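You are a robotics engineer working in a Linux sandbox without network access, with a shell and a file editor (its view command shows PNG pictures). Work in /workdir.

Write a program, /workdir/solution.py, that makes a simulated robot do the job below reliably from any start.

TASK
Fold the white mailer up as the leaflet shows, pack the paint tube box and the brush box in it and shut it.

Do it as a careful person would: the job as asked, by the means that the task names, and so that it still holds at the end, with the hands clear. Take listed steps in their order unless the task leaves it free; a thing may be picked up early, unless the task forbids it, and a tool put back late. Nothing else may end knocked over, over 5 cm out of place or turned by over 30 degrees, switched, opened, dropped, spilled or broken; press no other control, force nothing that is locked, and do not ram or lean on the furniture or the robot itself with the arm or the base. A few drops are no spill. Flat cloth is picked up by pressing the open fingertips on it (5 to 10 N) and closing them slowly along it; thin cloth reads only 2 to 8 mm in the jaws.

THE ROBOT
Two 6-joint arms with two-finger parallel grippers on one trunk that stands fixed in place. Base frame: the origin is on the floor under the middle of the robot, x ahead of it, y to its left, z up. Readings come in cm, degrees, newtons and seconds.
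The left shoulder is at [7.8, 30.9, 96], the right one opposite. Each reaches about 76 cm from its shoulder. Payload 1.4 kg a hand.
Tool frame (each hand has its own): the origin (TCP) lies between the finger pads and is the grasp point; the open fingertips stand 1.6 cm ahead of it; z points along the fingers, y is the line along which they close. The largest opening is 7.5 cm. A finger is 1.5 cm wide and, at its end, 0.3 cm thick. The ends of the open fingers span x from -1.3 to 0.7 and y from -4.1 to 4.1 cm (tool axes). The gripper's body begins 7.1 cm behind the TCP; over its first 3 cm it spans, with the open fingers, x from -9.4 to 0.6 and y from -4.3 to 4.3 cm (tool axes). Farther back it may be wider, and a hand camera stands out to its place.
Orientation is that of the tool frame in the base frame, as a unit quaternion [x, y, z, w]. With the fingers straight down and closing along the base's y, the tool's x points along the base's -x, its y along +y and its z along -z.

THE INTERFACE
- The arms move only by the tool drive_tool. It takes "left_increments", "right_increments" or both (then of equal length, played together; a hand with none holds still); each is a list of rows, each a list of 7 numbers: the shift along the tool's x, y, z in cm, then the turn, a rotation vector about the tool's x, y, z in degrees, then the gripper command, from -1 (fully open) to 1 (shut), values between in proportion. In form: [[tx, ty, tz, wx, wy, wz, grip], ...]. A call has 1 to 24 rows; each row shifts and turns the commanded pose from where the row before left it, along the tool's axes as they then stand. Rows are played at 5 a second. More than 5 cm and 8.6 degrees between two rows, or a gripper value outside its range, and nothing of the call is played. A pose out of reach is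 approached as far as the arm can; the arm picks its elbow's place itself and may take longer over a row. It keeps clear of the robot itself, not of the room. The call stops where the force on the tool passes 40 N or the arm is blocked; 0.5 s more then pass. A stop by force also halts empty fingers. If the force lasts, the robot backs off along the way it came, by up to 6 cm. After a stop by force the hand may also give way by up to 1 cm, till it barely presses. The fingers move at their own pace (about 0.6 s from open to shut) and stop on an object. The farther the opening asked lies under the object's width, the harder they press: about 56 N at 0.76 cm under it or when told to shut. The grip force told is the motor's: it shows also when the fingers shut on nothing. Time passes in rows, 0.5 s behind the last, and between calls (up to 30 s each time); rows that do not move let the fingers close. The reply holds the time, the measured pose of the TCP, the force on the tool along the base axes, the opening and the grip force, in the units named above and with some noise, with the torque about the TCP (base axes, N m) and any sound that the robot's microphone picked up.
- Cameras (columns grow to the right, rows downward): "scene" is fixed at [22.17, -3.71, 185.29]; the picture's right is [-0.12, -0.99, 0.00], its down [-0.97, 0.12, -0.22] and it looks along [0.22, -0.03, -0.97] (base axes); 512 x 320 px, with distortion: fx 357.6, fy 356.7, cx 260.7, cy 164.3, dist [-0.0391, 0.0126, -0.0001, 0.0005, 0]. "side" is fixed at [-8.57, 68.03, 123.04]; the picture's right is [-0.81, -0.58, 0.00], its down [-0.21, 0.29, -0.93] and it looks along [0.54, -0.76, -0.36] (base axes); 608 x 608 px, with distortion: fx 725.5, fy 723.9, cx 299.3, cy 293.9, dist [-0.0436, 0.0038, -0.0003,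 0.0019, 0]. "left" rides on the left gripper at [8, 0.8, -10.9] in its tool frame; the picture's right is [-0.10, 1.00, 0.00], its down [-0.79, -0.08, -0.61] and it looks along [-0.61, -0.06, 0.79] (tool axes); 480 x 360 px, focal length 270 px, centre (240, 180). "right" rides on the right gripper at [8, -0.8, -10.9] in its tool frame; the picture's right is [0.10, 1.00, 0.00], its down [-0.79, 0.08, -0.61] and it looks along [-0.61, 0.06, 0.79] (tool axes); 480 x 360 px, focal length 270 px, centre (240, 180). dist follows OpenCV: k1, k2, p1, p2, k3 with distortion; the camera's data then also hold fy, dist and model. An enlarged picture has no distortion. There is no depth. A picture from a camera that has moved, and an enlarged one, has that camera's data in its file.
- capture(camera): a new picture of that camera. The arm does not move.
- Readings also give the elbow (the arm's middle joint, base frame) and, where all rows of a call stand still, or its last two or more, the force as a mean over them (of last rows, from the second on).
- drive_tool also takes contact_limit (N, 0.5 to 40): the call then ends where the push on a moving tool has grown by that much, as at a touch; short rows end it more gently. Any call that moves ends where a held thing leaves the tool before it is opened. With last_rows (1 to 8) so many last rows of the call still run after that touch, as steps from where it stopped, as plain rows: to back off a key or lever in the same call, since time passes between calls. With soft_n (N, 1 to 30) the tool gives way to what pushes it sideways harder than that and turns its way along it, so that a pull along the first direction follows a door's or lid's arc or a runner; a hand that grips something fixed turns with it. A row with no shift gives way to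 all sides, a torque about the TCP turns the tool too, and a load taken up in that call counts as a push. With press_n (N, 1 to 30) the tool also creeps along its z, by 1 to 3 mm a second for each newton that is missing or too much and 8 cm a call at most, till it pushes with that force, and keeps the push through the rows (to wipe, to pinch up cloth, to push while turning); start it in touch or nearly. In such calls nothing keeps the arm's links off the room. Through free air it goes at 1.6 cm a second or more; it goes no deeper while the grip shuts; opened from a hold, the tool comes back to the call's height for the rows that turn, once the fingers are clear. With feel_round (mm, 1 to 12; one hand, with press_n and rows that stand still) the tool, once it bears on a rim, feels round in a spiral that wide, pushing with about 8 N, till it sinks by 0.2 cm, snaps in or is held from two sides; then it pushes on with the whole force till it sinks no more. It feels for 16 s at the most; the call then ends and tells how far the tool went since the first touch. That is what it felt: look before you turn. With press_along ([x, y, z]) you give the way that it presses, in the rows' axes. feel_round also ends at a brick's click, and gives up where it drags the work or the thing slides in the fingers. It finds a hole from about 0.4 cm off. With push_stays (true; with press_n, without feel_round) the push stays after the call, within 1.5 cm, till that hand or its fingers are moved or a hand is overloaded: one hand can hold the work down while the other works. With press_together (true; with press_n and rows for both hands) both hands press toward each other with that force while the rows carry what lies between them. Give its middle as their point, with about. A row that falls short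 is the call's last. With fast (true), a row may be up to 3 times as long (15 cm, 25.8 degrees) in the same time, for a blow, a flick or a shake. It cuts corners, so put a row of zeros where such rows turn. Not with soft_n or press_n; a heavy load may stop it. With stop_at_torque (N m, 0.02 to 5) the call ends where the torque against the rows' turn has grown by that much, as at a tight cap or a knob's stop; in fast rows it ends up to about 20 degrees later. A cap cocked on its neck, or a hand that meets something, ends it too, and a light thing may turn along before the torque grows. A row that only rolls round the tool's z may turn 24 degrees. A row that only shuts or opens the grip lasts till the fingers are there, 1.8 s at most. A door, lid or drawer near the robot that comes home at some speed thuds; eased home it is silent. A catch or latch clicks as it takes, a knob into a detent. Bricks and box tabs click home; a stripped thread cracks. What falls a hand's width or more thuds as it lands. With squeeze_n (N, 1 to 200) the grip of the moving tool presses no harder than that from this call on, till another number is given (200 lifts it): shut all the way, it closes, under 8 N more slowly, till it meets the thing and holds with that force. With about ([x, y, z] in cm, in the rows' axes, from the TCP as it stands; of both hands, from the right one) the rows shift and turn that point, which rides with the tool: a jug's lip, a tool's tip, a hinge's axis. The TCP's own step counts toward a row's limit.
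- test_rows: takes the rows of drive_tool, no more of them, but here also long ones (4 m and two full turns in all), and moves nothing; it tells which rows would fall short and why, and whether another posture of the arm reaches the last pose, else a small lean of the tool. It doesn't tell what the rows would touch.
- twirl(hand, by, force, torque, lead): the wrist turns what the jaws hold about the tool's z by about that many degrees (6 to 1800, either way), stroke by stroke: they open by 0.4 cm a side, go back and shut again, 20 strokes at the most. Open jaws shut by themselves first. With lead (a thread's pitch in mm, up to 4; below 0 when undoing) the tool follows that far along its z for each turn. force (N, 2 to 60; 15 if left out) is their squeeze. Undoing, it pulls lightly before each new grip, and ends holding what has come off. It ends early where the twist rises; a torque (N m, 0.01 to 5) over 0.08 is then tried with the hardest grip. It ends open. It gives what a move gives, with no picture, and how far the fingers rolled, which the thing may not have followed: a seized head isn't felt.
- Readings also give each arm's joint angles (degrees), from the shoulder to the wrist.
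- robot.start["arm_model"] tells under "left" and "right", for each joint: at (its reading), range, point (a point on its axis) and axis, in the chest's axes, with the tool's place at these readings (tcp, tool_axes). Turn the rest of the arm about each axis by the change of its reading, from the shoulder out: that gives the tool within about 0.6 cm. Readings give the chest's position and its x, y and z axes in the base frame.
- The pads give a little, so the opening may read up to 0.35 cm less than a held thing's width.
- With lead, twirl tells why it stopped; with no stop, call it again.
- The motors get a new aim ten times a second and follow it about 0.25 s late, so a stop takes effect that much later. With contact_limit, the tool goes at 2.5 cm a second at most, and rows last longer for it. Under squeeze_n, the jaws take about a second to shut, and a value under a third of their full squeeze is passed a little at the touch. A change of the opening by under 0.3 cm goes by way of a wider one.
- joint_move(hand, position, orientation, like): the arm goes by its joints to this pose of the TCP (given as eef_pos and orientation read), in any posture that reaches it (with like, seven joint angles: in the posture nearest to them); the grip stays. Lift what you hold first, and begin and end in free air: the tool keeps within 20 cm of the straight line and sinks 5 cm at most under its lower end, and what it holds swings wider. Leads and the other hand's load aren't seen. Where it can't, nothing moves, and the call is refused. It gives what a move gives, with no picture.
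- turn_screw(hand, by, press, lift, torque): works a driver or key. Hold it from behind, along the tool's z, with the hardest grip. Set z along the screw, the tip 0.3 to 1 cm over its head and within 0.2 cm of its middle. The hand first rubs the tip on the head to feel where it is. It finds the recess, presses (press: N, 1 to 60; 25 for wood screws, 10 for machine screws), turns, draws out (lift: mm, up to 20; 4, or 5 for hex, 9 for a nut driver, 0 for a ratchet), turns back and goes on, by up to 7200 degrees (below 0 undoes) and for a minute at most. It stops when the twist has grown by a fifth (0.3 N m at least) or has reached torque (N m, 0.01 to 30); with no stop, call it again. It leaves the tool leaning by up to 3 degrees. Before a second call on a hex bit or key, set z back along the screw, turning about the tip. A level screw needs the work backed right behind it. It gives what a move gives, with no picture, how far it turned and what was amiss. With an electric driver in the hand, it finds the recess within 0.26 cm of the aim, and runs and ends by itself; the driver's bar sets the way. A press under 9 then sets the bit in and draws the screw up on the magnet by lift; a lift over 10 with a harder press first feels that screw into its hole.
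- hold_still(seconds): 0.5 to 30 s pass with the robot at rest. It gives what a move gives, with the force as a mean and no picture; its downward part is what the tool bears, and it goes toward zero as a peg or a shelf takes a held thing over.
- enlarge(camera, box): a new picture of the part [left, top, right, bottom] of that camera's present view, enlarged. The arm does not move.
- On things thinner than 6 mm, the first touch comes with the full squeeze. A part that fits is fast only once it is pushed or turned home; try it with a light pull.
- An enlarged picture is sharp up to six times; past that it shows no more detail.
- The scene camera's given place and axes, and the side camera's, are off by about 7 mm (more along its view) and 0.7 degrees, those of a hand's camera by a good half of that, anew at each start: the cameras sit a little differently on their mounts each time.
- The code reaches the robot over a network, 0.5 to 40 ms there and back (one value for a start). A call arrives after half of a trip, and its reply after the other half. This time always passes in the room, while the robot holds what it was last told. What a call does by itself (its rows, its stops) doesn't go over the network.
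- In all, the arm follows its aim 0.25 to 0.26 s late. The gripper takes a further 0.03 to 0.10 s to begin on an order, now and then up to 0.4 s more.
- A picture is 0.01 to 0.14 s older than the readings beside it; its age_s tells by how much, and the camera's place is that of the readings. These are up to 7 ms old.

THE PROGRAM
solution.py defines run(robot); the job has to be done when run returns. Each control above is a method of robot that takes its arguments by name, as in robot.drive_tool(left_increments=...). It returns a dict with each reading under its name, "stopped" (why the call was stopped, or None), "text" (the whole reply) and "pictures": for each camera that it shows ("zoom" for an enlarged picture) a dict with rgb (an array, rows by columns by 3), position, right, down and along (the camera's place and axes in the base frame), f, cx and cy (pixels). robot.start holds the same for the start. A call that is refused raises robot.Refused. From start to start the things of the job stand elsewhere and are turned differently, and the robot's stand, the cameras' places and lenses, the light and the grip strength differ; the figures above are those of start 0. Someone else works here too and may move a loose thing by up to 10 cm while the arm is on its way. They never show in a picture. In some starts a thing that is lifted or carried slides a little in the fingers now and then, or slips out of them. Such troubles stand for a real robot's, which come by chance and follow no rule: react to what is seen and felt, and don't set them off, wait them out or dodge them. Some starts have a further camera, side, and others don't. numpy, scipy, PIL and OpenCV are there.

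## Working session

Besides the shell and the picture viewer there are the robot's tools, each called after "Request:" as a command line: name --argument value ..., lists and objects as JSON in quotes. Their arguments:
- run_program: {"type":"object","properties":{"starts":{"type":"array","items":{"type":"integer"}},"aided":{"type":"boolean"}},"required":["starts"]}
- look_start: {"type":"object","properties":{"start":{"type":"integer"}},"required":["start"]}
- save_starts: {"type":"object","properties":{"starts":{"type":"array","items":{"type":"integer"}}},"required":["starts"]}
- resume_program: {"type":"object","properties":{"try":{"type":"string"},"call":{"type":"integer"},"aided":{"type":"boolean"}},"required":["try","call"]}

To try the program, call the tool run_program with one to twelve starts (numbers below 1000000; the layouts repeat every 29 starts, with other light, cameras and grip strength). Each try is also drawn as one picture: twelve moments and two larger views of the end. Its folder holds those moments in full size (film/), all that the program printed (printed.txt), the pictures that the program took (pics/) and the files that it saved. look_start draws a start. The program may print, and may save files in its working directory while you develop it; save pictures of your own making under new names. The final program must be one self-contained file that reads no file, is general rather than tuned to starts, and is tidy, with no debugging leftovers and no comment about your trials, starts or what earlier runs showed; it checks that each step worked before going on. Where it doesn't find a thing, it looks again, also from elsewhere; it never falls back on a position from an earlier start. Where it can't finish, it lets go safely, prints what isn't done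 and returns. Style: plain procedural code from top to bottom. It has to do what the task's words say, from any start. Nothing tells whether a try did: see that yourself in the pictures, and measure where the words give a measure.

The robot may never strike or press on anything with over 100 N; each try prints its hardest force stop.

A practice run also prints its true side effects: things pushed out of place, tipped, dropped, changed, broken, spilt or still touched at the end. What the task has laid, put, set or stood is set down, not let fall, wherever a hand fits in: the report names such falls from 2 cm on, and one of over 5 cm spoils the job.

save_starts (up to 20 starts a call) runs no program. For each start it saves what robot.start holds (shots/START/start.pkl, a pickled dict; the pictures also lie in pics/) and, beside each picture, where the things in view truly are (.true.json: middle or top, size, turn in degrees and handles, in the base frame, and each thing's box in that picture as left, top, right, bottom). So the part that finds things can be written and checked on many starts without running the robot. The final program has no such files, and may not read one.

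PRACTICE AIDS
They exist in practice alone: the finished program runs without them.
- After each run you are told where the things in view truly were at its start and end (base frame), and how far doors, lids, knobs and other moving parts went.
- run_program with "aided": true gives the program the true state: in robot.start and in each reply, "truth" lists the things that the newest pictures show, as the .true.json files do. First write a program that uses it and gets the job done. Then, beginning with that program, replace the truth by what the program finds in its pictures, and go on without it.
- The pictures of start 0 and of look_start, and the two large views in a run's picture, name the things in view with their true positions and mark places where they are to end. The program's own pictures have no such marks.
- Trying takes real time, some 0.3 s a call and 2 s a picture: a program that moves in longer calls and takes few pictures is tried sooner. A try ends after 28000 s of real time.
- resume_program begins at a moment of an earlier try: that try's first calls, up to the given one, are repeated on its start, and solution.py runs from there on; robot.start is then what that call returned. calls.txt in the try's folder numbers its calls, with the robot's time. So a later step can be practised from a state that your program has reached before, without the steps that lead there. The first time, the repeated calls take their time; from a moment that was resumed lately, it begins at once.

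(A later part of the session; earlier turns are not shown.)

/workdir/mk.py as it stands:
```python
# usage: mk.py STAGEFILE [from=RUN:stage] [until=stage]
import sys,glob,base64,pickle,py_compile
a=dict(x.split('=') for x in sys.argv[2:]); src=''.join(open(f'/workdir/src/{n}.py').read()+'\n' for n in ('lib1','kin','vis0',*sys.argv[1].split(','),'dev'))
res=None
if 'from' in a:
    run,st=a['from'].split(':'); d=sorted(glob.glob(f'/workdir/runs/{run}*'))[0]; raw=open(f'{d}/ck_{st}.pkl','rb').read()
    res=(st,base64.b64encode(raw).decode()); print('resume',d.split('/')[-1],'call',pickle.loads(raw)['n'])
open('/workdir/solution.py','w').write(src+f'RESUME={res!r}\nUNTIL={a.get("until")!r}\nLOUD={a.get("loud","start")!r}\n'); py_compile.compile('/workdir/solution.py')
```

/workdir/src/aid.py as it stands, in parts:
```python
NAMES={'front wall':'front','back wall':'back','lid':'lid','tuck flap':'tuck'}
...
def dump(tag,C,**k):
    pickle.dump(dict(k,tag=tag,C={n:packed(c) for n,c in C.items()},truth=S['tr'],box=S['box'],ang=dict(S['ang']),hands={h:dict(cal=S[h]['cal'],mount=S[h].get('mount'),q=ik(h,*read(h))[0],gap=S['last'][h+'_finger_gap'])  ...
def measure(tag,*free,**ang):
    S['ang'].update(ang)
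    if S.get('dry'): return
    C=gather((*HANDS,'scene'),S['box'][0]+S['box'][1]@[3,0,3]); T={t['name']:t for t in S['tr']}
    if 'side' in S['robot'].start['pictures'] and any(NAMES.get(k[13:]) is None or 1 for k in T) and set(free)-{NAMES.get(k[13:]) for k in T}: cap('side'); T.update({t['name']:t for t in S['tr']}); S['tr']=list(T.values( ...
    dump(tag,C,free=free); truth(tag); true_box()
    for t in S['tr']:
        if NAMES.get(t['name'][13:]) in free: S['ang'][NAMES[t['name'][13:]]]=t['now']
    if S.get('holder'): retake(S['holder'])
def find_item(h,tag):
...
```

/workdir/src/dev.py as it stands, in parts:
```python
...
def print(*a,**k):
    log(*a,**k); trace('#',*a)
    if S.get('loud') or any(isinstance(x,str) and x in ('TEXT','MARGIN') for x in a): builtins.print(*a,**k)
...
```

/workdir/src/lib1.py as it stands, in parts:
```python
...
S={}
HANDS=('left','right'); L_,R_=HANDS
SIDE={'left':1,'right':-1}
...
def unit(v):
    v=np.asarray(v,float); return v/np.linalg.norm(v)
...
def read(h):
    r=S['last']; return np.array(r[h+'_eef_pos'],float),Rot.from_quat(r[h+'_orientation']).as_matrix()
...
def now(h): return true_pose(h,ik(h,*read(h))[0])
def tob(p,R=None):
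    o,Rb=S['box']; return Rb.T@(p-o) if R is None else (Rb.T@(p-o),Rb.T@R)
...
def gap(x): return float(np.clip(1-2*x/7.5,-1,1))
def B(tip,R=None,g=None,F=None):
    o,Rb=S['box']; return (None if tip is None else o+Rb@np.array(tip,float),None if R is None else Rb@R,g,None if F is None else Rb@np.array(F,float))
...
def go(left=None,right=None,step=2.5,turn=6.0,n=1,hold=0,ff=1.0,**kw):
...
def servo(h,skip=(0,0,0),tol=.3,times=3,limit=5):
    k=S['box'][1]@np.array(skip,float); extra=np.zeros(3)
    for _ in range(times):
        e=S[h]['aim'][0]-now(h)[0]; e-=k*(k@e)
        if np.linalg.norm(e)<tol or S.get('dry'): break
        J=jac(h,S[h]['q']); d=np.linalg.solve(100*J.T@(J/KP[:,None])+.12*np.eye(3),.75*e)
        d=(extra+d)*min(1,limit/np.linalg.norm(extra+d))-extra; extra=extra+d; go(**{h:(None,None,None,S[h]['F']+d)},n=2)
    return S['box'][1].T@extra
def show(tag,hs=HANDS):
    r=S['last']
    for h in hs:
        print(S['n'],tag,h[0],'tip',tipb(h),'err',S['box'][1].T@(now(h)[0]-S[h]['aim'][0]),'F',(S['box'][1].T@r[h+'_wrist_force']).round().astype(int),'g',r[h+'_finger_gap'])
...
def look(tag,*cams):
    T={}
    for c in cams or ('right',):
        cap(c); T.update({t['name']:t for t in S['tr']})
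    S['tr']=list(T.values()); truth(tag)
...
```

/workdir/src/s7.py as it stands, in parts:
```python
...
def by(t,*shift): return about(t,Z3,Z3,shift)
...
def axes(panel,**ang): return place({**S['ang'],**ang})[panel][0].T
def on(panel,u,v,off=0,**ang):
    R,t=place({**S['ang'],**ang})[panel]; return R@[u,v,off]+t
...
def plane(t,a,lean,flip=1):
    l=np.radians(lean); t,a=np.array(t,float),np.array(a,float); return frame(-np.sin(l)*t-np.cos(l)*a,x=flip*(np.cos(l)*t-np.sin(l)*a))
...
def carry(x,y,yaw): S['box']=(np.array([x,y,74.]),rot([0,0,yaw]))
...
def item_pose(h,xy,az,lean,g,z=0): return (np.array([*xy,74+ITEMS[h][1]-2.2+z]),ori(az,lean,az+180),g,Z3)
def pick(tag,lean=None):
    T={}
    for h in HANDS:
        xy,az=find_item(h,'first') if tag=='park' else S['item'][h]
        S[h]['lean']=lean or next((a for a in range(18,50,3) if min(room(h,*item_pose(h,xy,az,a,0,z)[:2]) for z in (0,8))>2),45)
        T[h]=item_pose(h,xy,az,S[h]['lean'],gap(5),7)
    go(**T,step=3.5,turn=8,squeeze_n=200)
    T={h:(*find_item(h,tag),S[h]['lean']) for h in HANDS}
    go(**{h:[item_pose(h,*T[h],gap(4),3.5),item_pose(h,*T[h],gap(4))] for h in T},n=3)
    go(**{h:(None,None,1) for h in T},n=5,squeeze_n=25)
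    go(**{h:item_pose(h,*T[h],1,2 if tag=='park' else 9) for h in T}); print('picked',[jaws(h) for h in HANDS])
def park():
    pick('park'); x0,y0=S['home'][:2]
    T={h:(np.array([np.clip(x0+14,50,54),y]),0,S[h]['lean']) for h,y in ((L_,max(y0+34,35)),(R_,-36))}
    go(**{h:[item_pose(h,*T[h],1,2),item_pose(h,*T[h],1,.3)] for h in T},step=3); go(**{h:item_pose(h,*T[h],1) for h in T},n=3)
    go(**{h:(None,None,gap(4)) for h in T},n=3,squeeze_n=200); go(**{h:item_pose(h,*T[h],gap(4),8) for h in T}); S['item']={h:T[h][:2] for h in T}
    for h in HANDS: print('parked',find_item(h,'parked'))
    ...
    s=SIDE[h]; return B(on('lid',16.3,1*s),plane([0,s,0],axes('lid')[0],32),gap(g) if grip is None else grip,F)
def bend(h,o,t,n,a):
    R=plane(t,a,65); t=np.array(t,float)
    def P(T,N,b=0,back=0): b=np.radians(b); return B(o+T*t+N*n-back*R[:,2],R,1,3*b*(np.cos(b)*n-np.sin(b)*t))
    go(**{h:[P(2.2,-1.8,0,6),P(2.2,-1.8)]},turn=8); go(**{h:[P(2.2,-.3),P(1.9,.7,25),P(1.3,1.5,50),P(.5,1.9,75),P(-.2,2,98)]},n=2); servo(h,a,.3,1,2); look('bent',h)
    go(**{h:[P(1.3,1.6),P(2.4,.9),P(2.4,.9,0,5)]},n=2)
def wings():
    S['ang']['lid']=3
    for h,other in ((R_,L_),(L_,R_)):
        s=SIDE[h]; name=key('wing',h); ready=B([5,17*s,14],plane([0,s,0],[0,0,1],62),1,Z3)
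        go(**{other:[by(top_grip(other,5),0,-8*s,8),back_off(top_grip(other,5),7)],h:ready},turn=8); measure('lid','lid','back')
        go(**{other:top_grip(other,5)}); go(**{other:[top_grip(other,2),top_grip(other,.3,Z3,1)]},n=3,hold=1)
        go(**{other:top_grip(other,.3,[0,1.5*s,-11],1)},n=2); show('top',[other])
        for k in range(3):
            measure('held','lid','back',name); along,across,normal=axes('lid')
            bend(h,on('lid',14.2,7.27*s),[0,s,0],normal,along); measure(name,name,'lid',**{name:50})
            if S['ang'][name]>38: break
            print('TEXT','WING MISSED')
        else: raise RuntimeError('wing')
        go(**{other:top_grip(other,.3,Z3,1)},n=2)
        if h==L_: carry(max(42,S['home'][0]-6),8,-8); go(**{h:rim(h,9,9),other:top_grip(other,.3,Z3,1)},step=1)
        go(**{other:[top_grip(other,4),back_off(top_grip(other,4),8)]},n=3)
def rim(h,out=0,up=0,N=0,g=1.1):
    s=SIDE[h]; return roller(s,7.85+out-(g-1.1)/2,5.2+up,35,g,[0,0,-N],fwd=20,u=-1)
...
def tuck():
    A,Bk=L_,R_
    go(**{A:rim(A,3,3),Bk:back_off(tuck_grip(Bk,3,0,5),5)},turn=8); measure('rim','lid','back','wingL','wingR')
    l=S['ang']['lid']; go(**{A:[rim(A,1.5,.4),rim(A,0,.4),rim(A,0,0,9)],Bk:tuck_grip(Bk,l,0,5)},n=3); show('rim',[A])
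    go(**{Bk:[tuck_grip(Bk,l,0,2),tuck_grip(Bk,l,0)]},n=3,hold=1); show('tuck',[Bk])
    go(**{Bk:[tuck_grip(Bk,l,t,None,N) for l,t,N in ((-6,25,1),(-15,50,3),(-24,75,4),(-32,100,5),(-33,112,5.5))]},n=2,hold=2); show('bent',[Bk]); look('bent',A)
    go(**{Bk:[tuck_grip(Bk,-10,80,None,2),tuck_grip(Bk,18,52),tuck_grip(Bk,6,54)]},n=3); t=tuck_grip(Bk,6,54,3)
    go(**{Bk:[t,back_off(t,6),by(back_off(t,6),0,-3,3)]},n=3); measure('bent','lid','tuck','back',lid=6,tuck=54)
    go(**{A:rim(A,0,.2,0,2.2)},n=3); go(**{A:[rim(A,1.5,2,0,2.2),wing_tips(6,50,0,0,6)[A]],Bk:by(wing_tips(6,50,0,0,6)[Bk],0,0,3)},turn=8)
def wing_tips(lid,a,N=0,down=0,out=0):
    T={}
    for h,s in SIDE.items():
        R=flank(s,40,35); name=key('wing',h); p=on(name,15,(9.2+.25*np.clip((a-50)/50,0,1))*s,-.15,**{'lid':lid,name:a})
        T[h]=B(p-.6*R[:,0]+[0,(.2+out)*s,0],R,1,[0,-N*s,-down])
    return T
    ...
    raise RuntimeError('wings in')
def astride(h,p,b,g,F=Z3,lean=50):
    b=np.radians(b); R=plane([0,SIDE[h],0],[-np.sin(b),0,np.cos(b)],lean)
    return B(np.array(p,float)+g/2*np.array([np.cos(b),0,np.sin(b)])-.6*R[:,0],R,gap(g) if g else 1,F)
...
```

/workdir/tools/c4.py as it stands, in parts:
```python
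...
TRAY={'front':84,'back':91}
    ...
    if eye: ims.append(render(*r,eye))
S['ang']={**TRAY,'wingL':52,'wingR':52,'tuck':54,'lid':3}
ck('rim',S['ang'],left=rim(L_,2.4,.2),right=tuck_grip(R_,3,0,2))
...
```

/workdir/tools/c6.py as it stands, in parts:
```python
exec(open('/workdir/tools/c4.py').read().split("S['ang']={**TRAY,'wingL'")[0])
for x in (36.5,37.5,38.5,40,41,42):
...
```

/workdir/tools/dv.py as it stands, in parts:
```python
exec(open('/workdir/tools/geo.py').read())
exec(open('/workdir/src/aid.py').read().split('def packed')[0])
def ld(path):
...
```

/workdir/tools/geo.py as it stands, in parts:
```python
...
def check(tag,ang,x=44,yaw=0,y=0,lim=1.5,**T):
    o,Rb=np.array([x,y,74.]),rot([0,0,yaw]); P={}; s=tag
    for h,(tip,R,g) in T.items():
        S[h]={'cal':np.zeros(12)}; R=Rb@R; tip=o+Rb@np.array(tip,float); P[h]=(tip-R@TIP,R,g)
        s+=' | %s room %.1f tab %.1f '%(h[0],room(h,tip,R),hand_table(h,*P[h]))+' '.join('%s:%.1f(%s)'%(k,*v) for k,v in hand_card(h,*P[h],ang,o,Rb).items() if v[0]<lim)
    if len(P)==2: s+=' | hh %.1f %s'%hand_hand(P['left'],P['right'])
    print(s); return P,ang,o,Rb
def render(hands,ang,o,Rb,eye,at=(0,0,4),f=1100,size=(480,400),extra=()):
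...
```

View /workdir/v/a.png

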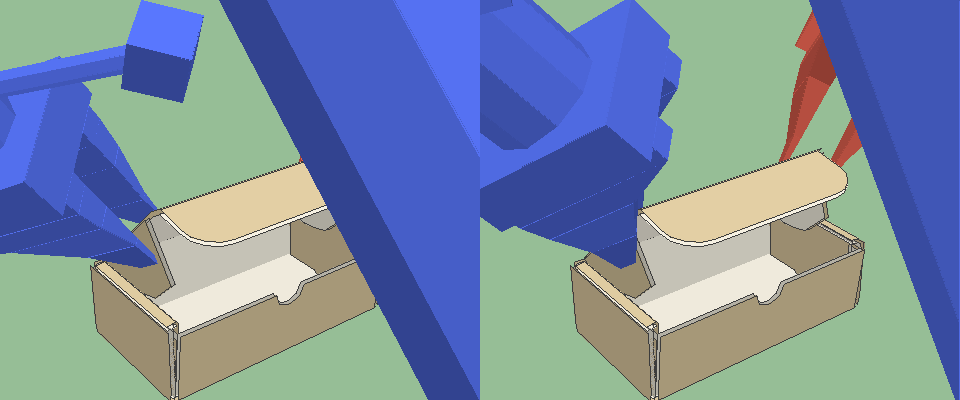

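```bash
cd /workdir && python3 - <<'E'
s=open('src/s7.py').read()
def rep(a,b,n=1):
    global s
    assert s.count(a)>=1,a
    s=s.replace(a,b)
def between(a,b,new):
    global s
    i=s.index(a); j=s.index(b,i); s=s[:i]+new+s[j:]
between('def bend(','def wings(','''def bend(h,o,t,n,a):
    R=plane(t,a,65); t=np.array(t,float); push=1.8
    def P(T,N,f=0,back=0): return B(o+T*t+N*n-back*R[:,2],R,1,f*unit(T*n-N*t))
    go(**{h:[P(2.5,-1.8,0,6),P(2.5,-1.8)]},turn=8); go(**{h:[P(2.5,-.3,push),P(2.4,1.1,push)]},n=2)
    for T,N in ((2,1.7),(1.2,2.1),(.4,2.3),(-.2,2.3)):
        go(**{h:P(T,N,push)},n=3); push=np.clip(push+servo(h,a,.4,2)@unit(T*n-N*t),.5,4.5); show('bend',[h])
    look('bent',h); go(**{h:[P(1.3,1.9),P(2.6,1),P(2.6,1,0,5)]},n=2)
''')
rep("go(**{A:[rim(A,1.5,2,0,2.2),wing_tips(6,50,0,0,6)[A]],Bk:by(wing_tips(6,50,0,0,6)[Bk],0,0,3)},turn=8)",
    "t=corners(0,2,back=6); go(**{A:[rim(A,1.5,2,0,2.2),by(t[A],-2,2,-2),t[A]],Bk:[by(t[Bk],0,0,3)]*2+[t[Bk]]},turn=8)")
between('def wing_tips(','def astride(','''def corners(lid,T,N=0,down=0,phi=44,back=0,u=15.3):
    P={}; along,_,n=axes('lid',lid=lid-np.clip(lid-35,-25,15)); c,d=np.cos(np.radians(phi)),np.sin(np.radians(phi)); way=axes('lid',lid=lid)
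    for h,s in SIDE.items():
        t=np.array([0,s,0]); R=plane(d*t-c*n,along,38,-1)
        P[h]=B(on('lid',u,(7.27+T)*s,-.15,lid=lid)+1.65*(d*n-c*t)-(back-.15)*R[:,2],R,gap(3.3),-N*t+down*(way[2]*lid/40-way[0]))
    return P
def series(T): return {h:[t[h] for t in T] for h in T[0]}
def wings_in():
    for k in range(3):
        measure('wings','lid','back','wingL','wingR','tuck'); l=S['ang']['lid']; N=2.5
        go(**series([corners(l-10,1.9,back=5),corners(l-10,1.9)]),turn=8); l=max(l,90-S['ang']['back']+6)
        go(**series([corners(l+4,2),corners(l+9,1,1.3,.3),corners(l+12,-.1,N,.5)]),n=3)
        for j in range(3):
            e=np.mean([s*(S['box'][1].T@(now(h)[0]-S[h]['aim'][0]))[1] for h,s in SIDE.items()]); show('squeezed')
            if abs(e)<.2 or j==2: break
            N=np.clip(N+1.8*e,1,6); go(**corners(l+12,-.1,N,.5),n=2)
        look('squeezed',*HANDS); S['ang']['back']=88
        go(**series([corners(b,-.1,N,.7) for b in np.linspace(l+12,54,6)[1:]]),n=2,hold=2); show('entered'); look('entered',*HANDS)
        go(**series([corners(56,.9,0,.7,30),corners(60,1.3,0,.7,15),corners(66,1.3,0,.9,10)]),n=2,hold=2); look('deeper',*HANDS)
        go(**series([corners(55,1.3,0,0,15),corners(35,1.3,0,0,15,3)]),n=3); measure('in','lid','back','wingL','wingR','tuck',lid=48,wingL=89,wingR=89)
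        if S['ang']['lid']>33 and min(S['ang']['wingL'],S['ang']['wingR'])>82: return
        print('TEXT','WINGS OUT'); go(**corners(0,2,back=6),turn=8)
    raise RuntimeError('wings in')
''')
rep("1,2 if tag=='park' else 9)","1,4 if tag=='park' else 9)")
rep("n=5,squeeze_n=25)","n=5,squeeze_n=35)")
rep("[item_pose(h,*T[h],1,2),item_pose(h,*T[h],1,.3)]","[item_pose(h,*T[h],1,4),item_pose(h,*T[h],1,.5)]")
open('src/s7.py','w').write(s)
a=open('src/aid.py').read()
a=a.replace("""    if S.get('holder'): retake""","""    T={NAMES.get(t['name'][13:]):t for t in S['tr']}
    if 'lid' in free and 'lid' not in T and {'wingL','wingR'}&set(T):
        fit=lambda x:np.concatenate([on(k,13.6,8.9*s,lid=x[0],**{k:T[k]['now']})-tob(np.array(T[k]['centre'])) for k,s in (('wingL',1),('wingR',-1)) if k in T])
        S['ang']['lid']=least_squares(fit,[20.]).x[0]; print('lid from wings',S['ang']['lid'])
    if S.get('holder'): retake""")
i=a.index("    if 'side' in"); a=a[:i]+a[a.index("    dump(tag,C,free=free)"):]
open('src/aid.py','w').write(a)
E
python3 mk.py aid,s7 loud=none && python3 tools/dry.py 0 2 && cat > tools/c7.py <<'E'
exec(open('/workdir/tools/c4.py').read().split("S['ang']={**TRAY,'wingL'")[0].replace('s6.py','s7.py'))
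def ck(tag,ang,eye=None,**T):
    S['ang']={**TRAY,**ang}; o,Rb=S['box']
    r=check(tag,S['ang'],o[0],YAW,o[1],.9,**{h:(*tob(t[0],t[1]),max(.3,(1-t[2])*3.75)) for h,t in T.items()})
    if eye: ims.append(render(*r,eye,at=(0,0,9),f=900))
YAW=-8; carry(42,8,YAW)
for l,a,args in ((5,54,(-5,1.9)),(13,54,(13,2)),(21,97,(21,-.1)),(54,97,(54,-.1)),(56,90,(56,.9,0,0,30)),(60,90,(60,1.3,0,0,15)),(66,90,(66,1.3,0,0,10)),(48,90,(35,1.3,0,0,15,3))):
    ang={**TRAY,'back':86,'wingL':a,'wingR':a,'tuck':54,'lid':l}; S['ang']=ang
    ck('l%d'%l,ang,None,**corners(*args))
E
python3 tools/c7.py
```

```text
start 0 [41.1 -4.9] rows 1353 calls 236
   side2:0 hh 1.4 wrists
   tuck:8 reach -1.8 l [4, 59, 40, 90, 65, 33]
   wings_in:3 reach -16.5 l [4, 74, 14, 104, 66, 33]
start 2 [48.6  7.9] rows 1352 calls 236
   crease:4 table 0.3 r
   crease:6 table 0.3 r
   tuck:8 reach -4.7 l [4, 62, 34, 93, 65, 33]
   wings_in:3 reach -16.3 l [4, 74, 14, 104, 66, 33]
l5 | l room -1.5 tab 11.0 lid:0.6(f-1_0) wingL:0.2(f+1_0) | r room 8.7 tab 11.0 lid:0.6(f+1_0) wingR:0.2(f-1_0) | hh 9.5 f-1_0/f+1_0
l13 | l room 10.1 tab 11.0 lid:-0.1(f-1_0) tuck:0.5(f-1_0) wingL:-0.1(f+1_0) | r room 14.8 tab 11.0 lid:-0.1(f+1_0) tuck:0.5(f+1_0) wingR:-0.1(f-1_0) | hh 9.6 f-1_0/f+1_0
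l21 | l room 11.2 tab 10.8 lid:-0.1(f-1_0) tuck:0.3(f-1_1) wingL:-0.1(f+1_0) | r room 13.8 tab 10.8 lid:-0.1(f+1_0) tuck:0.3(f+1_1) wingR:-0.1(f-1_0) | hh 6.4 f-1_0/f+1_0
l54 | l room 15.8 tab 9.0 lid:-0.1(f-1_0) wingL:-0.1(f+1_0) | r room 13.0 tab 9.0 lid:-0.1(f+1_0) wingR:-0.1(f-1_0) | hh 6.4 f-1_0/f+1_0
l56 | l room 13.6 tab 9.5 lid:-0.1(f-1_0) wingL:0.5(f+1_0) | r room 16.5 tab 9.5 lid:-0.1(f+1_0) wingR:0.5(f-1_0) | hh 7.8 f-1_1/body
l60 | l room 13.2 tab 10.0 lid:-0.1(f-1_0) | r room 12.7 tab 10.0 lid:-0.1(f+1_0) | hh 7.8 f-1_1/body
l66 | l room 16.0 tab 9.5 lid:-0.1(f-1_0) | r room 13.7 tab 9.5 lid:-0.1(f+1_0) | hh 5.2 wrists
l48 | l room 3.4 tab 14.5  | r room 3.6 tab 14.5  | hh 8.6 f-1_0/body
```

```bash
cd /workdir && sed -i "s/lid=lid-np.clip(lid-35,-25,15))/lid=max(32,lid-15))/" src/s7.py && python3 mk.py aid,s7 loud=none && python3 tools/dry.py 0 2 && python3 tools/c7.py | cut -c1-100 | head -4
```

```text
start 0 [41.1 -4.9] rows 1353 calls 237
   side2:0 hh 1.4 wrists
start 2 [48.6  7.9] rows 1352 calls 237
   crease:4 table 0.3 r
   crease:6 table 0.3 r
l5 | l room 7.2 tab 10.9 lid:0.6(f-1_0) wingL:0.3(f+1_0) | r room 14.6 tab 10.9 lid:0.6(f+1_0) wingR
l13 | l room 8.5 tab 11.0 lid:-0.1(f-1_0) tuck:0.6(f-1_0) wingL:-0.1(f+1_0) | r room 14.8 tab 11.0 l
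l21 | l room 9.6 tab 10.8 lid:-0.1(f-1_0) tuck:0.4(f-1_1) wingL:-0.1(f+1_0) | r room 13.9 tab 10.8 l
l54 | l room 15.8 tab 9.0 lid:-0.1(f-1_0) wingL:-0.1(f+1_0) | r room 13.0 tab 9.0 lid:-0.1(f+1_0) wi
```

Request:
run_program --starts '[0,2,7,11,4,15]' --aided true

```text
start 0: the program ran to its end; ended at 504 s after 365 calls; force stops 0; side effects: mailer on the floor; picture: runs/056_start0/film.png
truly, at the start (base frame, cm): white mailer middle [41.1, -4.9, 74.1], turned -91.0 degrees; paint tube box middle [55.9, -25.3, 76.0], turned -133.0 degrees; white mailer inside top [41.5, -4.9, 74.3], turned -91.0 degrees; brush box middle [56.6, 11.4, 75.5], turned -61.0 degrees; white mailer right inner wall middle [40.9, -21.2, 74.1], turned to 0.0 degrees (shut 90.0, open 0.0); white mailer left inner wall middle [41.3, 11.4, 74.1], turned to -0.0 degrees (shut 90.0, open 0.0); white mailer left wall top middle [41.2, 8.7, 74.1], turned to -0.0 degrees (shut 90.0, open 0.0); white mailer right wall top middle [40.9, -18.5, 74.1], turned to -0.0 degrees (shut 90.0, open 0.0)
truly, at the end (base frame, cm): white mailer middle [28.9, 8.1, 4.6], turned -62.0 degrees; paint tube box middle [44.6, -26.4, 76.0], turned -134.0 degrees; white mailer inside top [29.0, 8.1, 4.2], turned -62.0 degrees; brush box middle [39.8, 13.2, 0.9], turned -62.0 degrees
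truly, parts that move: white mailer right inner wall turns from 90 (shut) to 0 (open) degrees: 0 at the start, 0 to 111 on the way, 98.8 at the end; white mailer left inner wall turns from 90 (shut) to 0 (open) degrees: -0 at the start, -0.1 to 113.7 on the way, 97 at the end; white mailer left wall top turns from 90 (shut) to 0 (open) degrees: -0 at the start, -0.1 to 93.9 on the way, 82 at the end; white mailer right wall top turns from 90 (shut) to 0 (open) degrees: -0 at the start, -0 to 94.7 on the way, 80.2 at the end; white mailer right front ear turns from 90 (shut) to 0 (open) degrees: -0 at the start, -6.6 to 172.1 on the way, 89.2 at the end; white mailer right outer wall turns from 90 (shut) to 0 (open) degrees: -0 at the start, -1.9 to 90.8 on the way, 89.4 at the end; white mailer front wall turns from 90 (shut) to 0 (open) degrees: 0 at the start, 0 to 144.9 on the way, 84.1 at the end; white mailer left front ear turns from 90 (shut) to 0 (open) degrees: -0 at the start, -18.6 to 172.1 on the way, 89.2 at the end
216 TEXT ['heard: thud', 'stopped in row 12 (right hand): the held thing left the tool; the commanded pose is now the measured one']
MARGIN left -8.90526804877905 [ 4.8 66.2 25.3 95.  65.9 31. ]
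297 TEXT ['left hand out of reach, approached as far as the arm can: row 7 (row 7: joint 4 at its end (1 is at the should']
MARGIN left -5.149782421640282 [ 8.  61.3 47.3 75.9 65.3 35.5]
303 TEXT ['left hand out of reach, approached as far as the arm can: row 1 (row 1: joint 4 at its end (1 is at the should']
314 TEXT ['heard: thud, thud']

start 2: the program crashed; ended at 30 s after 26 calls; force stops 0; side effects: none; picture: runs/056_start2/film.png
truly, at the start (base frame, cm): white mailer middle [48.6, 7.9, 74.1], turned -111.0 degrees; paint tube box middle [59.6, -8.8, 76.0], turned -159.0 degrees; white mailer inside top [48.9, 7.8, 74.3], turned -111.0 degrees; brush box middle [48.8, 35.7, 75.5], turned -42.0 degrees; white mailer left front ear middle [45.8, 19.5, 74.1], turned to -0.0 degrees (shut 90.0, open 0.0); white mailer front wall middle [42.2, 10.3, 74.1], turned to 0.0 degrees (shut 90.0, open 0.0); white mailer left outer wall middle [52.4, 18.0, 74.1], turned to -0.0 degrees (shut 90.0, open 0.0); white mailer left wall top middle [53.4, 20.6, 74.1], turned to -0.0 degrees (shut 90.0, open 0.0); white mailer left inner wall middle [54.3, 23.2, 74.1], turned to 0.0 degrees (shut 90.0, open 0.0); white mailer right front ear middle [38.8, 1.1, 74.1], turned to -0.0 degrees (shut 90.0, open 0.0); white mailer left back ear middle [58.3, 14.8, 74.1], turned to 0.0 degrees (shut 90.0, open 0.0); white mailer right outer wall middle [44.7, -2.2, 74.1], turned to -0.0 degrees (shut 90.0, open 0.0); white mailer back wall middle [55.0, 5.5, 74.1], turned to -0.0 degrees (shut 90.0, open 0.0); white mailer right wall top middle [43.8, -4.8, 74.1], turned to -0.0 degrees (shut 90.0, open 0.0); white mailer right inner wall middle [42.8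, -7.3, 74.1], turned to -0.0 degrees (shut 90.0, open 0.0); white mailer right back ear middle [51.3, -3.6, 74.1], turned to 0.0 degrees (shut 90.0, open 0.0)
truly, at the end (base frame, cm): 
truly, parts that move: white mailer left front ear turns from 90 (shut) to 0 (open) degrees: -0 at the start, -0 to -0 on the way, -0 at the end; white mailer front wall turns from 90 (shut) to 0 (open) degrees: 0 at the start, 0 to 0 on the way, 0 at the end; white mailer left outer wall turns from 90 (shut) to 0 (open) degrees: -0 at the start, -0 to -0 on the way, -0 at the end; white mailer left wall top turns from 90 (shut) to 0 (open) degrees: -0 at the start, -0 to -0 on the way, -0 at the end; white mailer left inner wall turns from 90 (shut) to 0 (open) degrees: 0 at the start, 0 to 0 on the way, 0 at the end; white mailer right front ear turns from 90 (shut) to 0 (open) degrees: -0 at the start, -0 to -0 on the way, -0 at the end; white mailer left back ear turns from 90 (shut) to 0 (open) degrees: 0 at the start, 0 to 0 on the way, 0 at the end; white mailer right outer wall turns from 90 (shut) to 0 (open) degrees: -0 at the start, -0 to -0 on the way, -0 at the end
18 TEXT ['stopped in row 12 (right hand): the held thing left the tool; the commanded pose is now the measured one']
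Traceback (most recent call last):
  File "solution.py", line 701, in run
    f(); checkpoint(f.__name__)
    ~^^
  File "solution.py", line 407, in park
    for h in HANDS: print('parked',find_item(h,'parked'))
                                   ~~~~~~~~~^^^^^^^^^^^^
  File "solution.py", line 352, in find_item
    t=thing(name); S['item'][h]=(np.array(t['centre'][:2]),(t['yaw']+90)%180-90); return S['item'][h]
  File "solution.py", line 125, in thing
    return t[0]
           ~^^^
IndexError: list index out of range

start 7: the program crashed; ended at 491 s after 373 calls; force stops 0; side effects: none; picture: runs/056_start7/film.png
truly, at the start (base frame, cm): white mailer middle [28.4, 5.0, 74.1], turned -108.0 degrees; paint tube box middle [43.0, -14.7, 76.0], turned -134.0 degrees; white mailer inside top [28.8, 4.9, 74.3], turned -108.0 degrees; brush box middle [42.1, 26.5, 75.5], turned -48.0 degrees; white mailer left inner wall middle [33.5, 20.5, 74.1], turned to -0.0 degrees (shut 90.0, open 0.0); white mailer left wall top middle [32.7, 17.9, 74.1], turned to -0.0 degrees (shut 90.0, open 0.0); white mailer left outer wall middle [31.8, 15.2, 74.1], turned to -0.0 degrees (shut 90.0, open 0.0); white mailer left front ear middle [25.1, 16.4, 74.1], turned to -0.0 degrees (shut 90.0, open 0.0); white mailer left back ear middle [37.8, 12.2, 74.1], turned to 0.0 degrees (shut 90.0, open 0.0); white mailer left lid wing middle [44.1, 9.2, 74.1], turned to 0.0 degrees (shut 90.0, open 0.0); white mailer front wall middle [21.9, 7.1, 74.1], turned to 0.0 degrees (shut 90.0, open 0.0); white mailer back wall middle [34.9, 2.8, 74.1], turned to -0.0 degrees (shut 90.0, open 0.0); white mailer lid middle [41.3, 0.7, 74.1], turned to -0.0 degrees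 (shut 90.0, open 0.0); white mailer tuck flap middle [47.3, -1.3, 74.1], turned to -0.0 degrees (shut 90.0, open 0.0); white mailer right front ear middle [19.0, -2.3, 74.1], turned to -0.0 degrees (shut 90.0, open 0.0); white mailer right back ear middle [31.7, -6.5, 74.1], turned to 0.0 degrees (shut 90.0, open 0.0)
truly, at the end (base frame, cm): white mailer middle [18.9, 11.6, 74.1], turned -114.0 degrees; paint tube box middle [16.9, 12.2, 76.3], turned -115.0 degrees; white mailer inside top [19.3, 11.4, 74.3], turned -114.0 degrees; brush box middle [20.0, 11.9, 75.8], turned -114.0 degrees; white mailer right lid wing middle [18.6, 2.5, 83.3], turned to 43.7 degrees (shut 90.0, open 0.0); white mailer left lid wing middle [25.4, 17.8, 83.3], turned to 49.5 degrees (shut 90.0, open 0.0); white mailer tuck flap middle [21.6, 10.4, 88.7], turned to 55.2 degrees (shut 90.0, open 0.0); white mailer lid middle [23.1, 9.7, 83.3], turned to 1.7 degrees (shut 90.0, open 0.0); white mailer right wall top middle [15.6, 4.3, 79.1], turned to 83.1 degrees (shut 90.0, open 0.0); white mailer left wall top middle [22.2, 18.9, 79.1], turned to 85.1 degrees (shut 90.0, open 0.0); white mailer right back ear middle [18.0, 3.2, 76.5], turned to 89.3 degrees (shut 90.0, open 0.0); white mailer right inner wall middle [15.8, 4.6, 76.8], turned to 96.0 degrees (shut 90.0, open 0.0); white mailer right outer wall middle [15.5, 4.0, 76.6], turned to 89.4 degrees (shut 90.0, open 0.0); white mailer left back ear middle [24.6, 17.8, 76.5], turned to 89.3 degrees (shut 90.0, open 0.0); white mailer left outer wall middle [22.3, 19.2, 76.6], turned to 89.4 degrees (shut 90.0, open 0.0); white mailer left inner wall middle [22.0, 18.6, 76.7], turned to 94.0 degrees (shut 90.0, open 0.0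)
truly, parts that move: white mailer left inner wall turns from 90 (shut) to 0 (open) degrees: -0 at the start, -0 to 111.5 on the way, 94 at the end; white mailer left wall top turns from 90 (shut) to 0 (open) degrees: -0 at the start, -0.7 to 96.3 on the way, 85.1 at the end; white mailer left outer wall turns from 90 (shut) to 0 (open) degrees: -0 at the start, -2.9 to 90.6 on the way, 89.4 at the end; white mailer left front ear turns from 90 (shut) to 0 (open) degrees: -0 at the start, -14.8 to 172.1 on the way, 89.2 at the end; white mailer left back ear turns from 90 (shut) to 0 (open) degrees: 0 at the start, -11.9 to 172.1 on the way, 89.3 at the end; white mailer left lid wing turns from 90 (shut) to 0 (open) degrees: 0 at the start, -1 to 100.8 on the way, 49.5 at the end; white mailer front wall turns from 90 (shut) to 0 (open) degrees: 0 at the start, -1.5 to 143.6 on the way, 84.6 at the end; white mailer back wall turns from 90 (shut) to 0 (open) degrees: -0 at the start, -0 to 141.9 on the way, 87.5 at the end
MARGIN right 2.3578721573162795 [ 26.2  53.   94.7  17.5  48.4 115.2]
MARGIN right 2.2908606187986322 [14.1 46.7 95.8 33.2 46.8 99.2]
TEXT NO CLICK 0.83
TEXT NO CLICK 0.86
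206 TEXT ['stopped in row 6 (left hand): the held thing left the tool; the commanded pose is now the measured one']
TEXT WINGS OUT
TEXT WINGS OUT
MARGIN right -1.2727355965092357 [ 52.9   6.4 136.2  10.8  82.9 119.3]
354 TEXT ['right hand out of reach, approached as far as the arm can: row 7 (row 7: joint 6 at its end (1 is at the shoul']
MARGIN right -7.791996454842376 [ 63.8   8.1 139.6   4.8  95.  125.8]
359 TEXT ['right hand out of reach, approached as far as the arm can: row 1 (row 1: joint 6 at its end (1 is at the shoul']
MARGIN right 2.4217235536399073 [ 65.3  20.8 114.5  36.7 100.2  99.9]
TEXT WINGS OUT
MARGIN right -8.61981369023097 [ 62.3 -14.3 139.8  27.3  87.1 126.6]
371 TEXT ['right hand out of reach, approached as far as the arm can: row 5 (row 5: joint 6 at its end (1 is at the shoul']
Traceback (most recent call last):
  File "solution.py", line 701, in run
    f(); checkpoint(f.__name__)
    ~^^
  File "solution.py", line 650, in wings_in
    raise RuntimeError('wings in')
RuntimeError: wings in

start 11: the program ran to its end; ended at 528 s after 404 calls; force stops 0; side effects: none; picture: runs/056_start11/film.png
truly, at the start (base frame, cm): white mailer middle [40.1, 12.0, 74.1], turned -112.0 degrees; paint tube box middle [55.3, -7.1, 76.0], turned -143.0 degrees; white mailer inside top [40.5, 11.9, 74.3], turned -112.0 degrees; brush box middle [61.0, 30.0, 75.5], turned -63.0 degrees; white mailer left front ear middle [37.5, 23.6, 74.1], turned to -0.0 degrees (shut 90.0, open 0.0); white mailer left inner wall middle [46.2, 27.1, 74.1], turned to -0.0 degrees (shut 90.0, open 0.0); white mailer left wall top middle [45.1, 24.6, 74.1], turned to -0.0 degrees (shut 90.0, open 0.0); white mailer right inner wall middle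 [34.0, -3.1, 74.1], turned to 0.0 degrees (shut 90.0, open 0.0); white mailer left outer wall middle [44.1, 22.0, 74.1], turned to -0.0 degrees (shut 90.0, open 0.0); white mailer front wall middle [33.8, 14.6, 74.1], turned to 0.0 degrees (shut 90.0, open 0.0)
truly, at the end (base frame, cm): white mailer middle [14.8, 24.5, 9.6], turned 14.0 degrees; paint tube box middle [13.5, 37.5, 1.5], turned 14.0 degrees; brush box middle [54.0, 46.0, 75.5], turned -1.0 degrees
truly, parts that move: white mailer left front ear turns from 90 (shut) to 0 (open) degrees: -0 at the start, -1 to 172 on the way, 89.2 at the end; white mailer left inner wall turns from 90 (shut) to 0 (open) degrees: -0 at the start, -0 to 109.9 on the way, 99.3 at the end; white mailer left wall top turns from 90 (shut) to 0 (open) degrees: -0 at the start, -1.6 to 90.7 on the way, 79.7 at the end; white mailer right inner wall turns from 90 (shut) to 0 (open) degrees: 0 at the start, -0.1 to 113.8 on the way, 99.6 at the end; white mailer left outer wall turns from 90 (shut) to 0 (open) degrees: -0 at the start, -2.5 to 90.5 on the way, 89.4 at the end; white mailer front wall turns from 90 (shut) to 0 (open) degrees: 0 at the start, -1.5 to 141.9 on the way, 81 at the end; white mailer right front ear turns from 90 (shut) to 0 (open) degrees: -0 at the start, -11.1 to 172 on the way, 89.2 at the end; white mailer right wall top turns from 90 (shut) to 0 (open) degrees: -0 at the start, -0.1 to 89.1 on the way, 79.4 at the end

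MARGIN left -61.6064723062409 [155.4   3.7 173.6  52.5  98.3 179.6]
MARGIN right -61.348953903275145 [  65.8   77.6   31.6   89.    32.7 -163.2]
368 TEXT ["left hand out of reach, approached as far as the arm can: row 1 (row 1: the arm would meet the robot's body; s", 'right hand out of reach, approached as far as the arm can: row 1 (row 1: joint 4 at its end (1 is at the shoul']
MARGIN left -61.6064723062409 [155.4   3.7 173.6  52.5  98.3 179.6]
MARGIN right -64.86928791068507 [  67.6   85.3   12.4  105.    40.2 -155. ]
373 TEXT ["left hand out of reach, approached as far as the arm can: row 1 (row 1: the arm would meet the robot's body; s", 'right hand out of reach, approached as far as the arm can: row 1 (row 1: joint 4 at its end (1 is at the shoul']
MARGIN left -61.6064723062409 [155.4   3.7 173.6  52.5  98.3 179.6]
MARGIN right -66.24477863186854 [  69.4   84.7   12.4  111.    46.8 -147.1]
376 TEXT ["left hand out of reach, approached as far as the arm can: row 1 (row 1: the arm would meet the robot's body; s", 'right hand out of reach, approached as far as the arm can: row 1 (row 1: joint 4 at its end (1 is at the shoul']
MARGIN right -65.18470456090151 [  69.3   85.8   12.4  109.9   46.9 -147.2]
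381 TEXT ['right hand out of reach, approached as far as the arm can: row 1 (row 1: joint 4 at its end (1 is at the shoul']
MARGIN left -61.6064723062409 [155.4   3.7 173.6  52.5  98.3 179.6]
MARGIN right -61.52403764414018 [  69.6   85.7   12.4  108.7   45.7 -147.7]
386 TEXT ["left hand out of reach, approached as far as the arm can: row 1 (row 1: the arm would meet the robot's body; s", 'right hand out of reach, approached as far as the arm can: row 1 (row 1: joint 4, 6 at its end (1 is at the sh']
MARGIN left -61.6064723062409 [155.4   3.7 173.6  52.5  98.3 179.6]
MARGIN right -66.22718545787768 [  69.3   85.8   12.4  109.9   46.9 -147.2]
392 TEXT ["left hand out of reach, approached as far as the arm can: row 1 (row 1: the arm would meet the robot's body; s", 'right hand out of reach, approached as far as the arm can: row 1 (row 1: joint 4, 6 at its end (1 is at the sh']
MARGIN left -61.2322469161208 [ 170.4   -5.4  148.9   87.    86.5 -171.1]
MARGIN right -127.0098133662632 [  61.7   79.5   12.4  122.    51.  -155.8]
395 TEXT ["left hand out of reach, approached as far as the arm can: row 1 (row 1: the arm would meet the robot's body; s", 'right hand out of reach, approached as far as the arm can: row 1 (row 1: joint 4, 6 at its end (1 is at the sh']

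start 4: the program crashed; ended at 469 s after 354 calls; force stops 0; side effects: mailer right dust is still touched; mailer left dust is still touched; picture: runs/056_start4/film.png
truly, at the start (base frame, cm): white mailer middle [32.0, 8.4, 74.1], turned -80.0 degrees; paint tube box middle [50.8, -8.7, 76.0], turned -134.0 degrees; white mailer inside top [32.4, 8.5, 74.3], turned -80.0 degrees; brush box middle [40.5, 28.4, 75.5], turned -17.0 degrees; white mailer left wall top middle [29.6, 21.8, 74.1], turned to -0.0 degrees (shut 90.0, open 0.0); white mailer left inner wall middle [29.1, 24.5, 74.1], turned to -0.0 degrees (shut 90.0, open 0.0); white mailer left outer wall middle [30.1, 19.1, 74.1], turned to -0.0 degrees (shut 90.0, open 0.0); white mailer left back ear middle [36.8, 19.3, 74.1], turned to 0.0 degrees (shut 90.0, open 0.0); white mailer left front ear middle [23.7, 17.0, 74.1], turned to -0.0 degrees (shut 90.0, open 0.0); white mailer left lid wing middle [43.8, 19.6, 74.1], turned to 0.0 degrees (shut 90.0, open 0.0); white mailer back wall middle [38.7, 9.6, 74.1], turned to -0.0 degrees (shut 90.0, open 0.0); white mailer front wall middle [25.2, 7.3, 74.1], turned to 0.0 degrees (shut 90.0, open 0.0); white mailer lid middle [45.3, 10.8, 74.1], turned to -0.0 degrees (shut 90.0, open 0.0); white mailer tuck flap middle [51.5, 11.9, 74.1], turned to -0.0 degrees (shut 90.0, open 0.0); white mailer right back ear middle [40.3, -0.1, 74.1], turned to 0.0 degrees (shut 90.0, open 0.0); white mailer right outer wall middle [33.8, -2.2, 74.1], turned to -0.0 degrees (shut 90.0, open 0.0)
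truly, at the end (base frame, cm): white mailer middle [19.7, 9.9, 72.8], turned -90.0 degrees; paint tube box middle [15.1, 9.8, 72.7], turned -90.0 degrees; white mailer inside top [20.0, 9.9, 73.2], turned -90.0 degrees; brush box middle [18.0, 10.1, 72.7], turned -90.0 degrees; white mailer right lid wing middle [18.4, 1.5, 82.8], turned to 43.7 degrees (shut 90.0, open 0.0); white mailer left lid wing middle [18.4, 18.3, 82.8], turned to 43.4 degrees (shut 90.0, open 0.0); white mailer lid middle [19.5, 9.9, 83.3], turned to -0.5 degrees (shut 90.0, open 0.0); white mailer tuck flap middle [15.6, 9.9, 87.4], turned to 55.3 degrees (shut 90.0, open 0.0); white mailer right back ear middle [20.8, 1.9, 76.3], turned to 89.3 degrees (shut 90.0, open 0.0); white mailer left back ear middle [20.8, 17.9, 76.3], turned to 89.3 degrees (shut 90.0, open 0.0); white mailer right wall top middle [17.2, 1.9, 77.1], turned to 78.7 degrees (shut 90.0, open 0.0); white mailer left wall top middle [17.2, 17.9, 77.1], turned to 81.8 degrees (shut 90.0, open 0.0); white mailer right outer wall middle [18.5, 1.5, 75.0], turned to 89.4 degrees (shut 90.0, open 0.0); white mailer right inner wall middle [18.4, 2.3, 75.1], turned to 100.3 degrees (shut 90.0, open 0.0); white mailer left outer wall middle [18.5, 18.3, 75.0], turned to 89.4 degrees (shut 90.0, open 0.0); white mailer left inner wall middle [18.4, 17.5, 75.1], turned to 97.3 degrees (shut 90.0, open 0.0)
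truly, parts that move: white mailer left wall top turns from 90 (shut) to 0 (open) degrees: -0 at the start, -0.1 to 88 on the way, 81.8 at the end; white mailer left inner wall turns from 90 (shut) to 0 (open) degrees: -0 at the start, -0.1 to 114.1 on the way, 97.3 at the end; white mailer left outer wall turns from 90 (shut) to 0 (open) degrees: -0 at the start, -0 to 90.6 on the way, 89.4 at the end; white mailer left back ear turns from 90 (shut) to 0 (open) degrees: 0 at the start, -11.1 to 172 on the way, 89.3 at the end; white mailer left front ear turns from 90 (shut) to 0 (open) degrees: -0 at the start, -9.9 to 172.1 on the way, 89.3 at the end; white mailer left lid wing turns from 90 (shut) to 0 (open) degrees: 0 at the start, -1.4 to 99.4 on the way, 43.4 at the end; white mailer back wall turns from 90 (shut) to 0 (open) degrees: -0 at the start, -0.2 to 141.5 on the way, 85.7 at the end; white mailer front wall turns from 90 (shut) to 0 (open) degrees: 0 at the start, 0 to 141.3 on the way, 80.6 at the end
TEXT WINGS OUT
TEXT WINGS OUT
TEXT WINGS OUT
Traceback (most recent call last):
  File "solution.py", line 701, in run
    f(); checkpoint(f.__name__)
    ~^^
  File "solution.py", line 650, in wings_in
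    raise RuntimeError('wings in')
RuntimeError: wings in

start 15: the program ran to its end; ended at 546 s after 423 calls; force stops 0; side effects: mailer on the floor; parcel tubes on the floor; parcel brushes on the floor; picture: runs/056_start15/film.png
truly, at the start (base frame, cm): white mailer middle [49.0, 3.8, 74.1], turned -89.0 degrees; paint tube box middle [65.3, -13.3, 76.0], turned -121.0 degrees; white mailer inside top [49.4, 3.8, 74.3], turned -89.0 degrees; brush box middle [56.9, 25.9, 75.5], turned -45.0 degrees; white mailer right front ear middle [42.5, -6.1, 74.1], turned to -0.0 degrees (shut 90.0, open 0.0); white mailer right inner wall middle [49.2, -12.5, 74.1], turned to 0.0 degrees (shut 90.0, open 0.0); white mailer right wall top middle [49.2, -9.8, 74.1], turned to -0.0 degrees (shut 90.0, open 0.0); white mailer right outer wall middle [49.2, -7.0, 74.1], turned to -0.0 degrees (shut 90.0, open 0.0); white mailer front wall middle [42.2, 3.7, 74.1], turned to 0.0 degrees (shut 90.0, open 0.0); white mailer right back ear middle [55.8, -6.0, 74.1], turned to 0.0 degrees (shut 90.0, open 0.0); white mailer left front ear middle [42.2, 13.5, 74.1], turned to -0.0 degrees (shut 90.0, open 0.0); white mailer back wall middle [55.9, 3.9, 74.1], turned to -0.0 degrees (shut 90.0, open 0.0); white mailer left outer wall middle [48.9, 14.6, 74.1], turned to -0.0 degrees (shut 90.0, open 0.0); white mailer right lid wing middle [62.7, -5.0, 74.1], turned to 0.0 degrees (shut 90.0, open 0.0); white mailer left wall top middle [48.9, 17.4, 74.1], turned to -0.0 degrees (shut 90.0, open 0.0); white mailer lid middle [62.6, 3.9, 74.1], turned to -0.0 degrees (shut 90.0, open 0.0)
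truly, at the end (base frame, cm): white mailer middle [30.8, 29.8, 0.1], turned -36.0 degrees; paint tube box middle [32.5, 14.6, 0.6], turned -13.0 degrees; white mailer inside top [31.1, 30.1, 0.3], turned -36.0 degrees; brush box middle [20.4, 23.2, 0.6], turned -90.0 degrees
truly, parts that move: white mailer right front ear turns from 90 (shut) to 0 (open) degrees: -0 at the start, -13.9 to 172 on the way, 89.2 at the end; white mailer right inner wall turns from 90 (shut) to 0 (open) degrees: 0 at the start, 0 to 113.8 on the way, 96.5 at the end; white mailer right wall top turns from 90 (shut) to 0 (open) degrees: -0 at the start, -0 to 93.9 on the way, 82.6 at the end; white mailer right outer wall turns from 90 (shut) to 0 (open) degrees: -0 at the start, -0.3 to 90.4 on the way, 89.4 at the end; white mailer front wall turns from 90 (shut) to 0 (open) degrees: 0 at the start, 0 to 143.2 on the way, 83.8 at the end; white mailer right back ear turns from 90 (shut) to 0 (open) degrees: 0 at the start, -1.2 to 172 on the way, 89.3 at the end; white mailer left front ear turns from 90 (shut) to 0 (open) degrees: -0 at the start, -0.9 to 172 on the way, 89.2 at the end; white mailer back wall turns from 90 (shut) to 0 (open) degrees: -0 at the start, -0 to 141.1 on the way, 85.6 at the end
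TEXT NO CLICK 0.85
205 TEXT ['stopped in row 5 (left hand): the held thing left the tool; the commanded pose is now the measured one']
TEXT WING MISSED
TEXT WINGS OUT
354 TEXT ['heard: thud, thud, thud']
MARGIN right -66.50006640632569 [ 60.7  49.2  74.9  11.5  44.9 -88.7]
368 TEXT ['right hand out of reach, approached as far as the arm can: row 8 (row 8: joint 6 at its end (1 is at the shoul']
MARGIN right -61.12409274802738 [ 60.5  55.7  71.2   8.8  44.8 -88.8]
372 TEXT ['right hand out of reach, approached as far as the arm can: row 1 (row 1: joint 6 at its end (1 is at the shoul']
MARGIN right -61.48801580455367 [ 60.6  56.1  73.4   6.1  44.9 -88.8]
377 TEXT ['right hand out of reach, approached as far as the arm can: row 1 (row 1: joint 6 at its end (1 is at the shoul']
MARGIN right -61.8863314966795 [ 60.6  56.8  74.5   4.3  44.9 -88.8]
382 TEXT ['right hand out of reach, approached as far as the arm can: row 1 (row 1: joint 6 at its end (1 is at the shoul']
MARGIN right -66.21963117435024 [ 60.6  58.   74.9   2.7  44.9 -88.8]
387 TEXT ['right hand out of reach, approached as far as the arm can: row 1 (row 1: joint 6 at its end (1 is at the shoul']
MARGIN right -66.1209962966528 [ 60.3  64.7  54.2  30.   43.6 -87.9]
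392 TEXT ['right hand out of reach, approached as far as the arm can: row 1 (row 1: joint 6 at its end (1 is at the shoul']
MARGIN right -62.35188122382277 [ 60.1  83.4  12.8  66.4  42.4 -87.6]
395 TEXT ['right hand out of reach, approached as far as the arm can: row 1 (row 1: joint 6 at its end (1 is at the shoul']
MARGIN right -62.35857096009178 [ 60.1  84.6  12.8  65.2  42.4 -87.6]
400 TEXT ['right hand out of reach, approached as far as the arm can: row 1 (row 1: joint 6 at its end (1 is at the shoul']
MARGIN right -61.78094306641481 [ 60.1  84.6  12.8  63.3  42.5 -87.7]
405 TEXT ['right hand out of reach, approached as far as the arm can: row 1 (row 1: joint 6 at its end (1 is at the shoul']
MARGIN right -62.2731201031431 [ 60.1  84.6  12.8  65.2  42.4 -87.6]
411 TEXT ['right hand out of reach, approached as far as the arm can: row 1 (row 1: joint 6 at its end (1 is at the shoul']
MARGIN right -62.36619342500046 [  49.9   76.1   12.8   85.6   40.7 -103.1]
414 TEXT ['right hand out of reach, approached as far as the arm can: row 1 (row 1: joint 6 at its end (1 is at the shoul']
```

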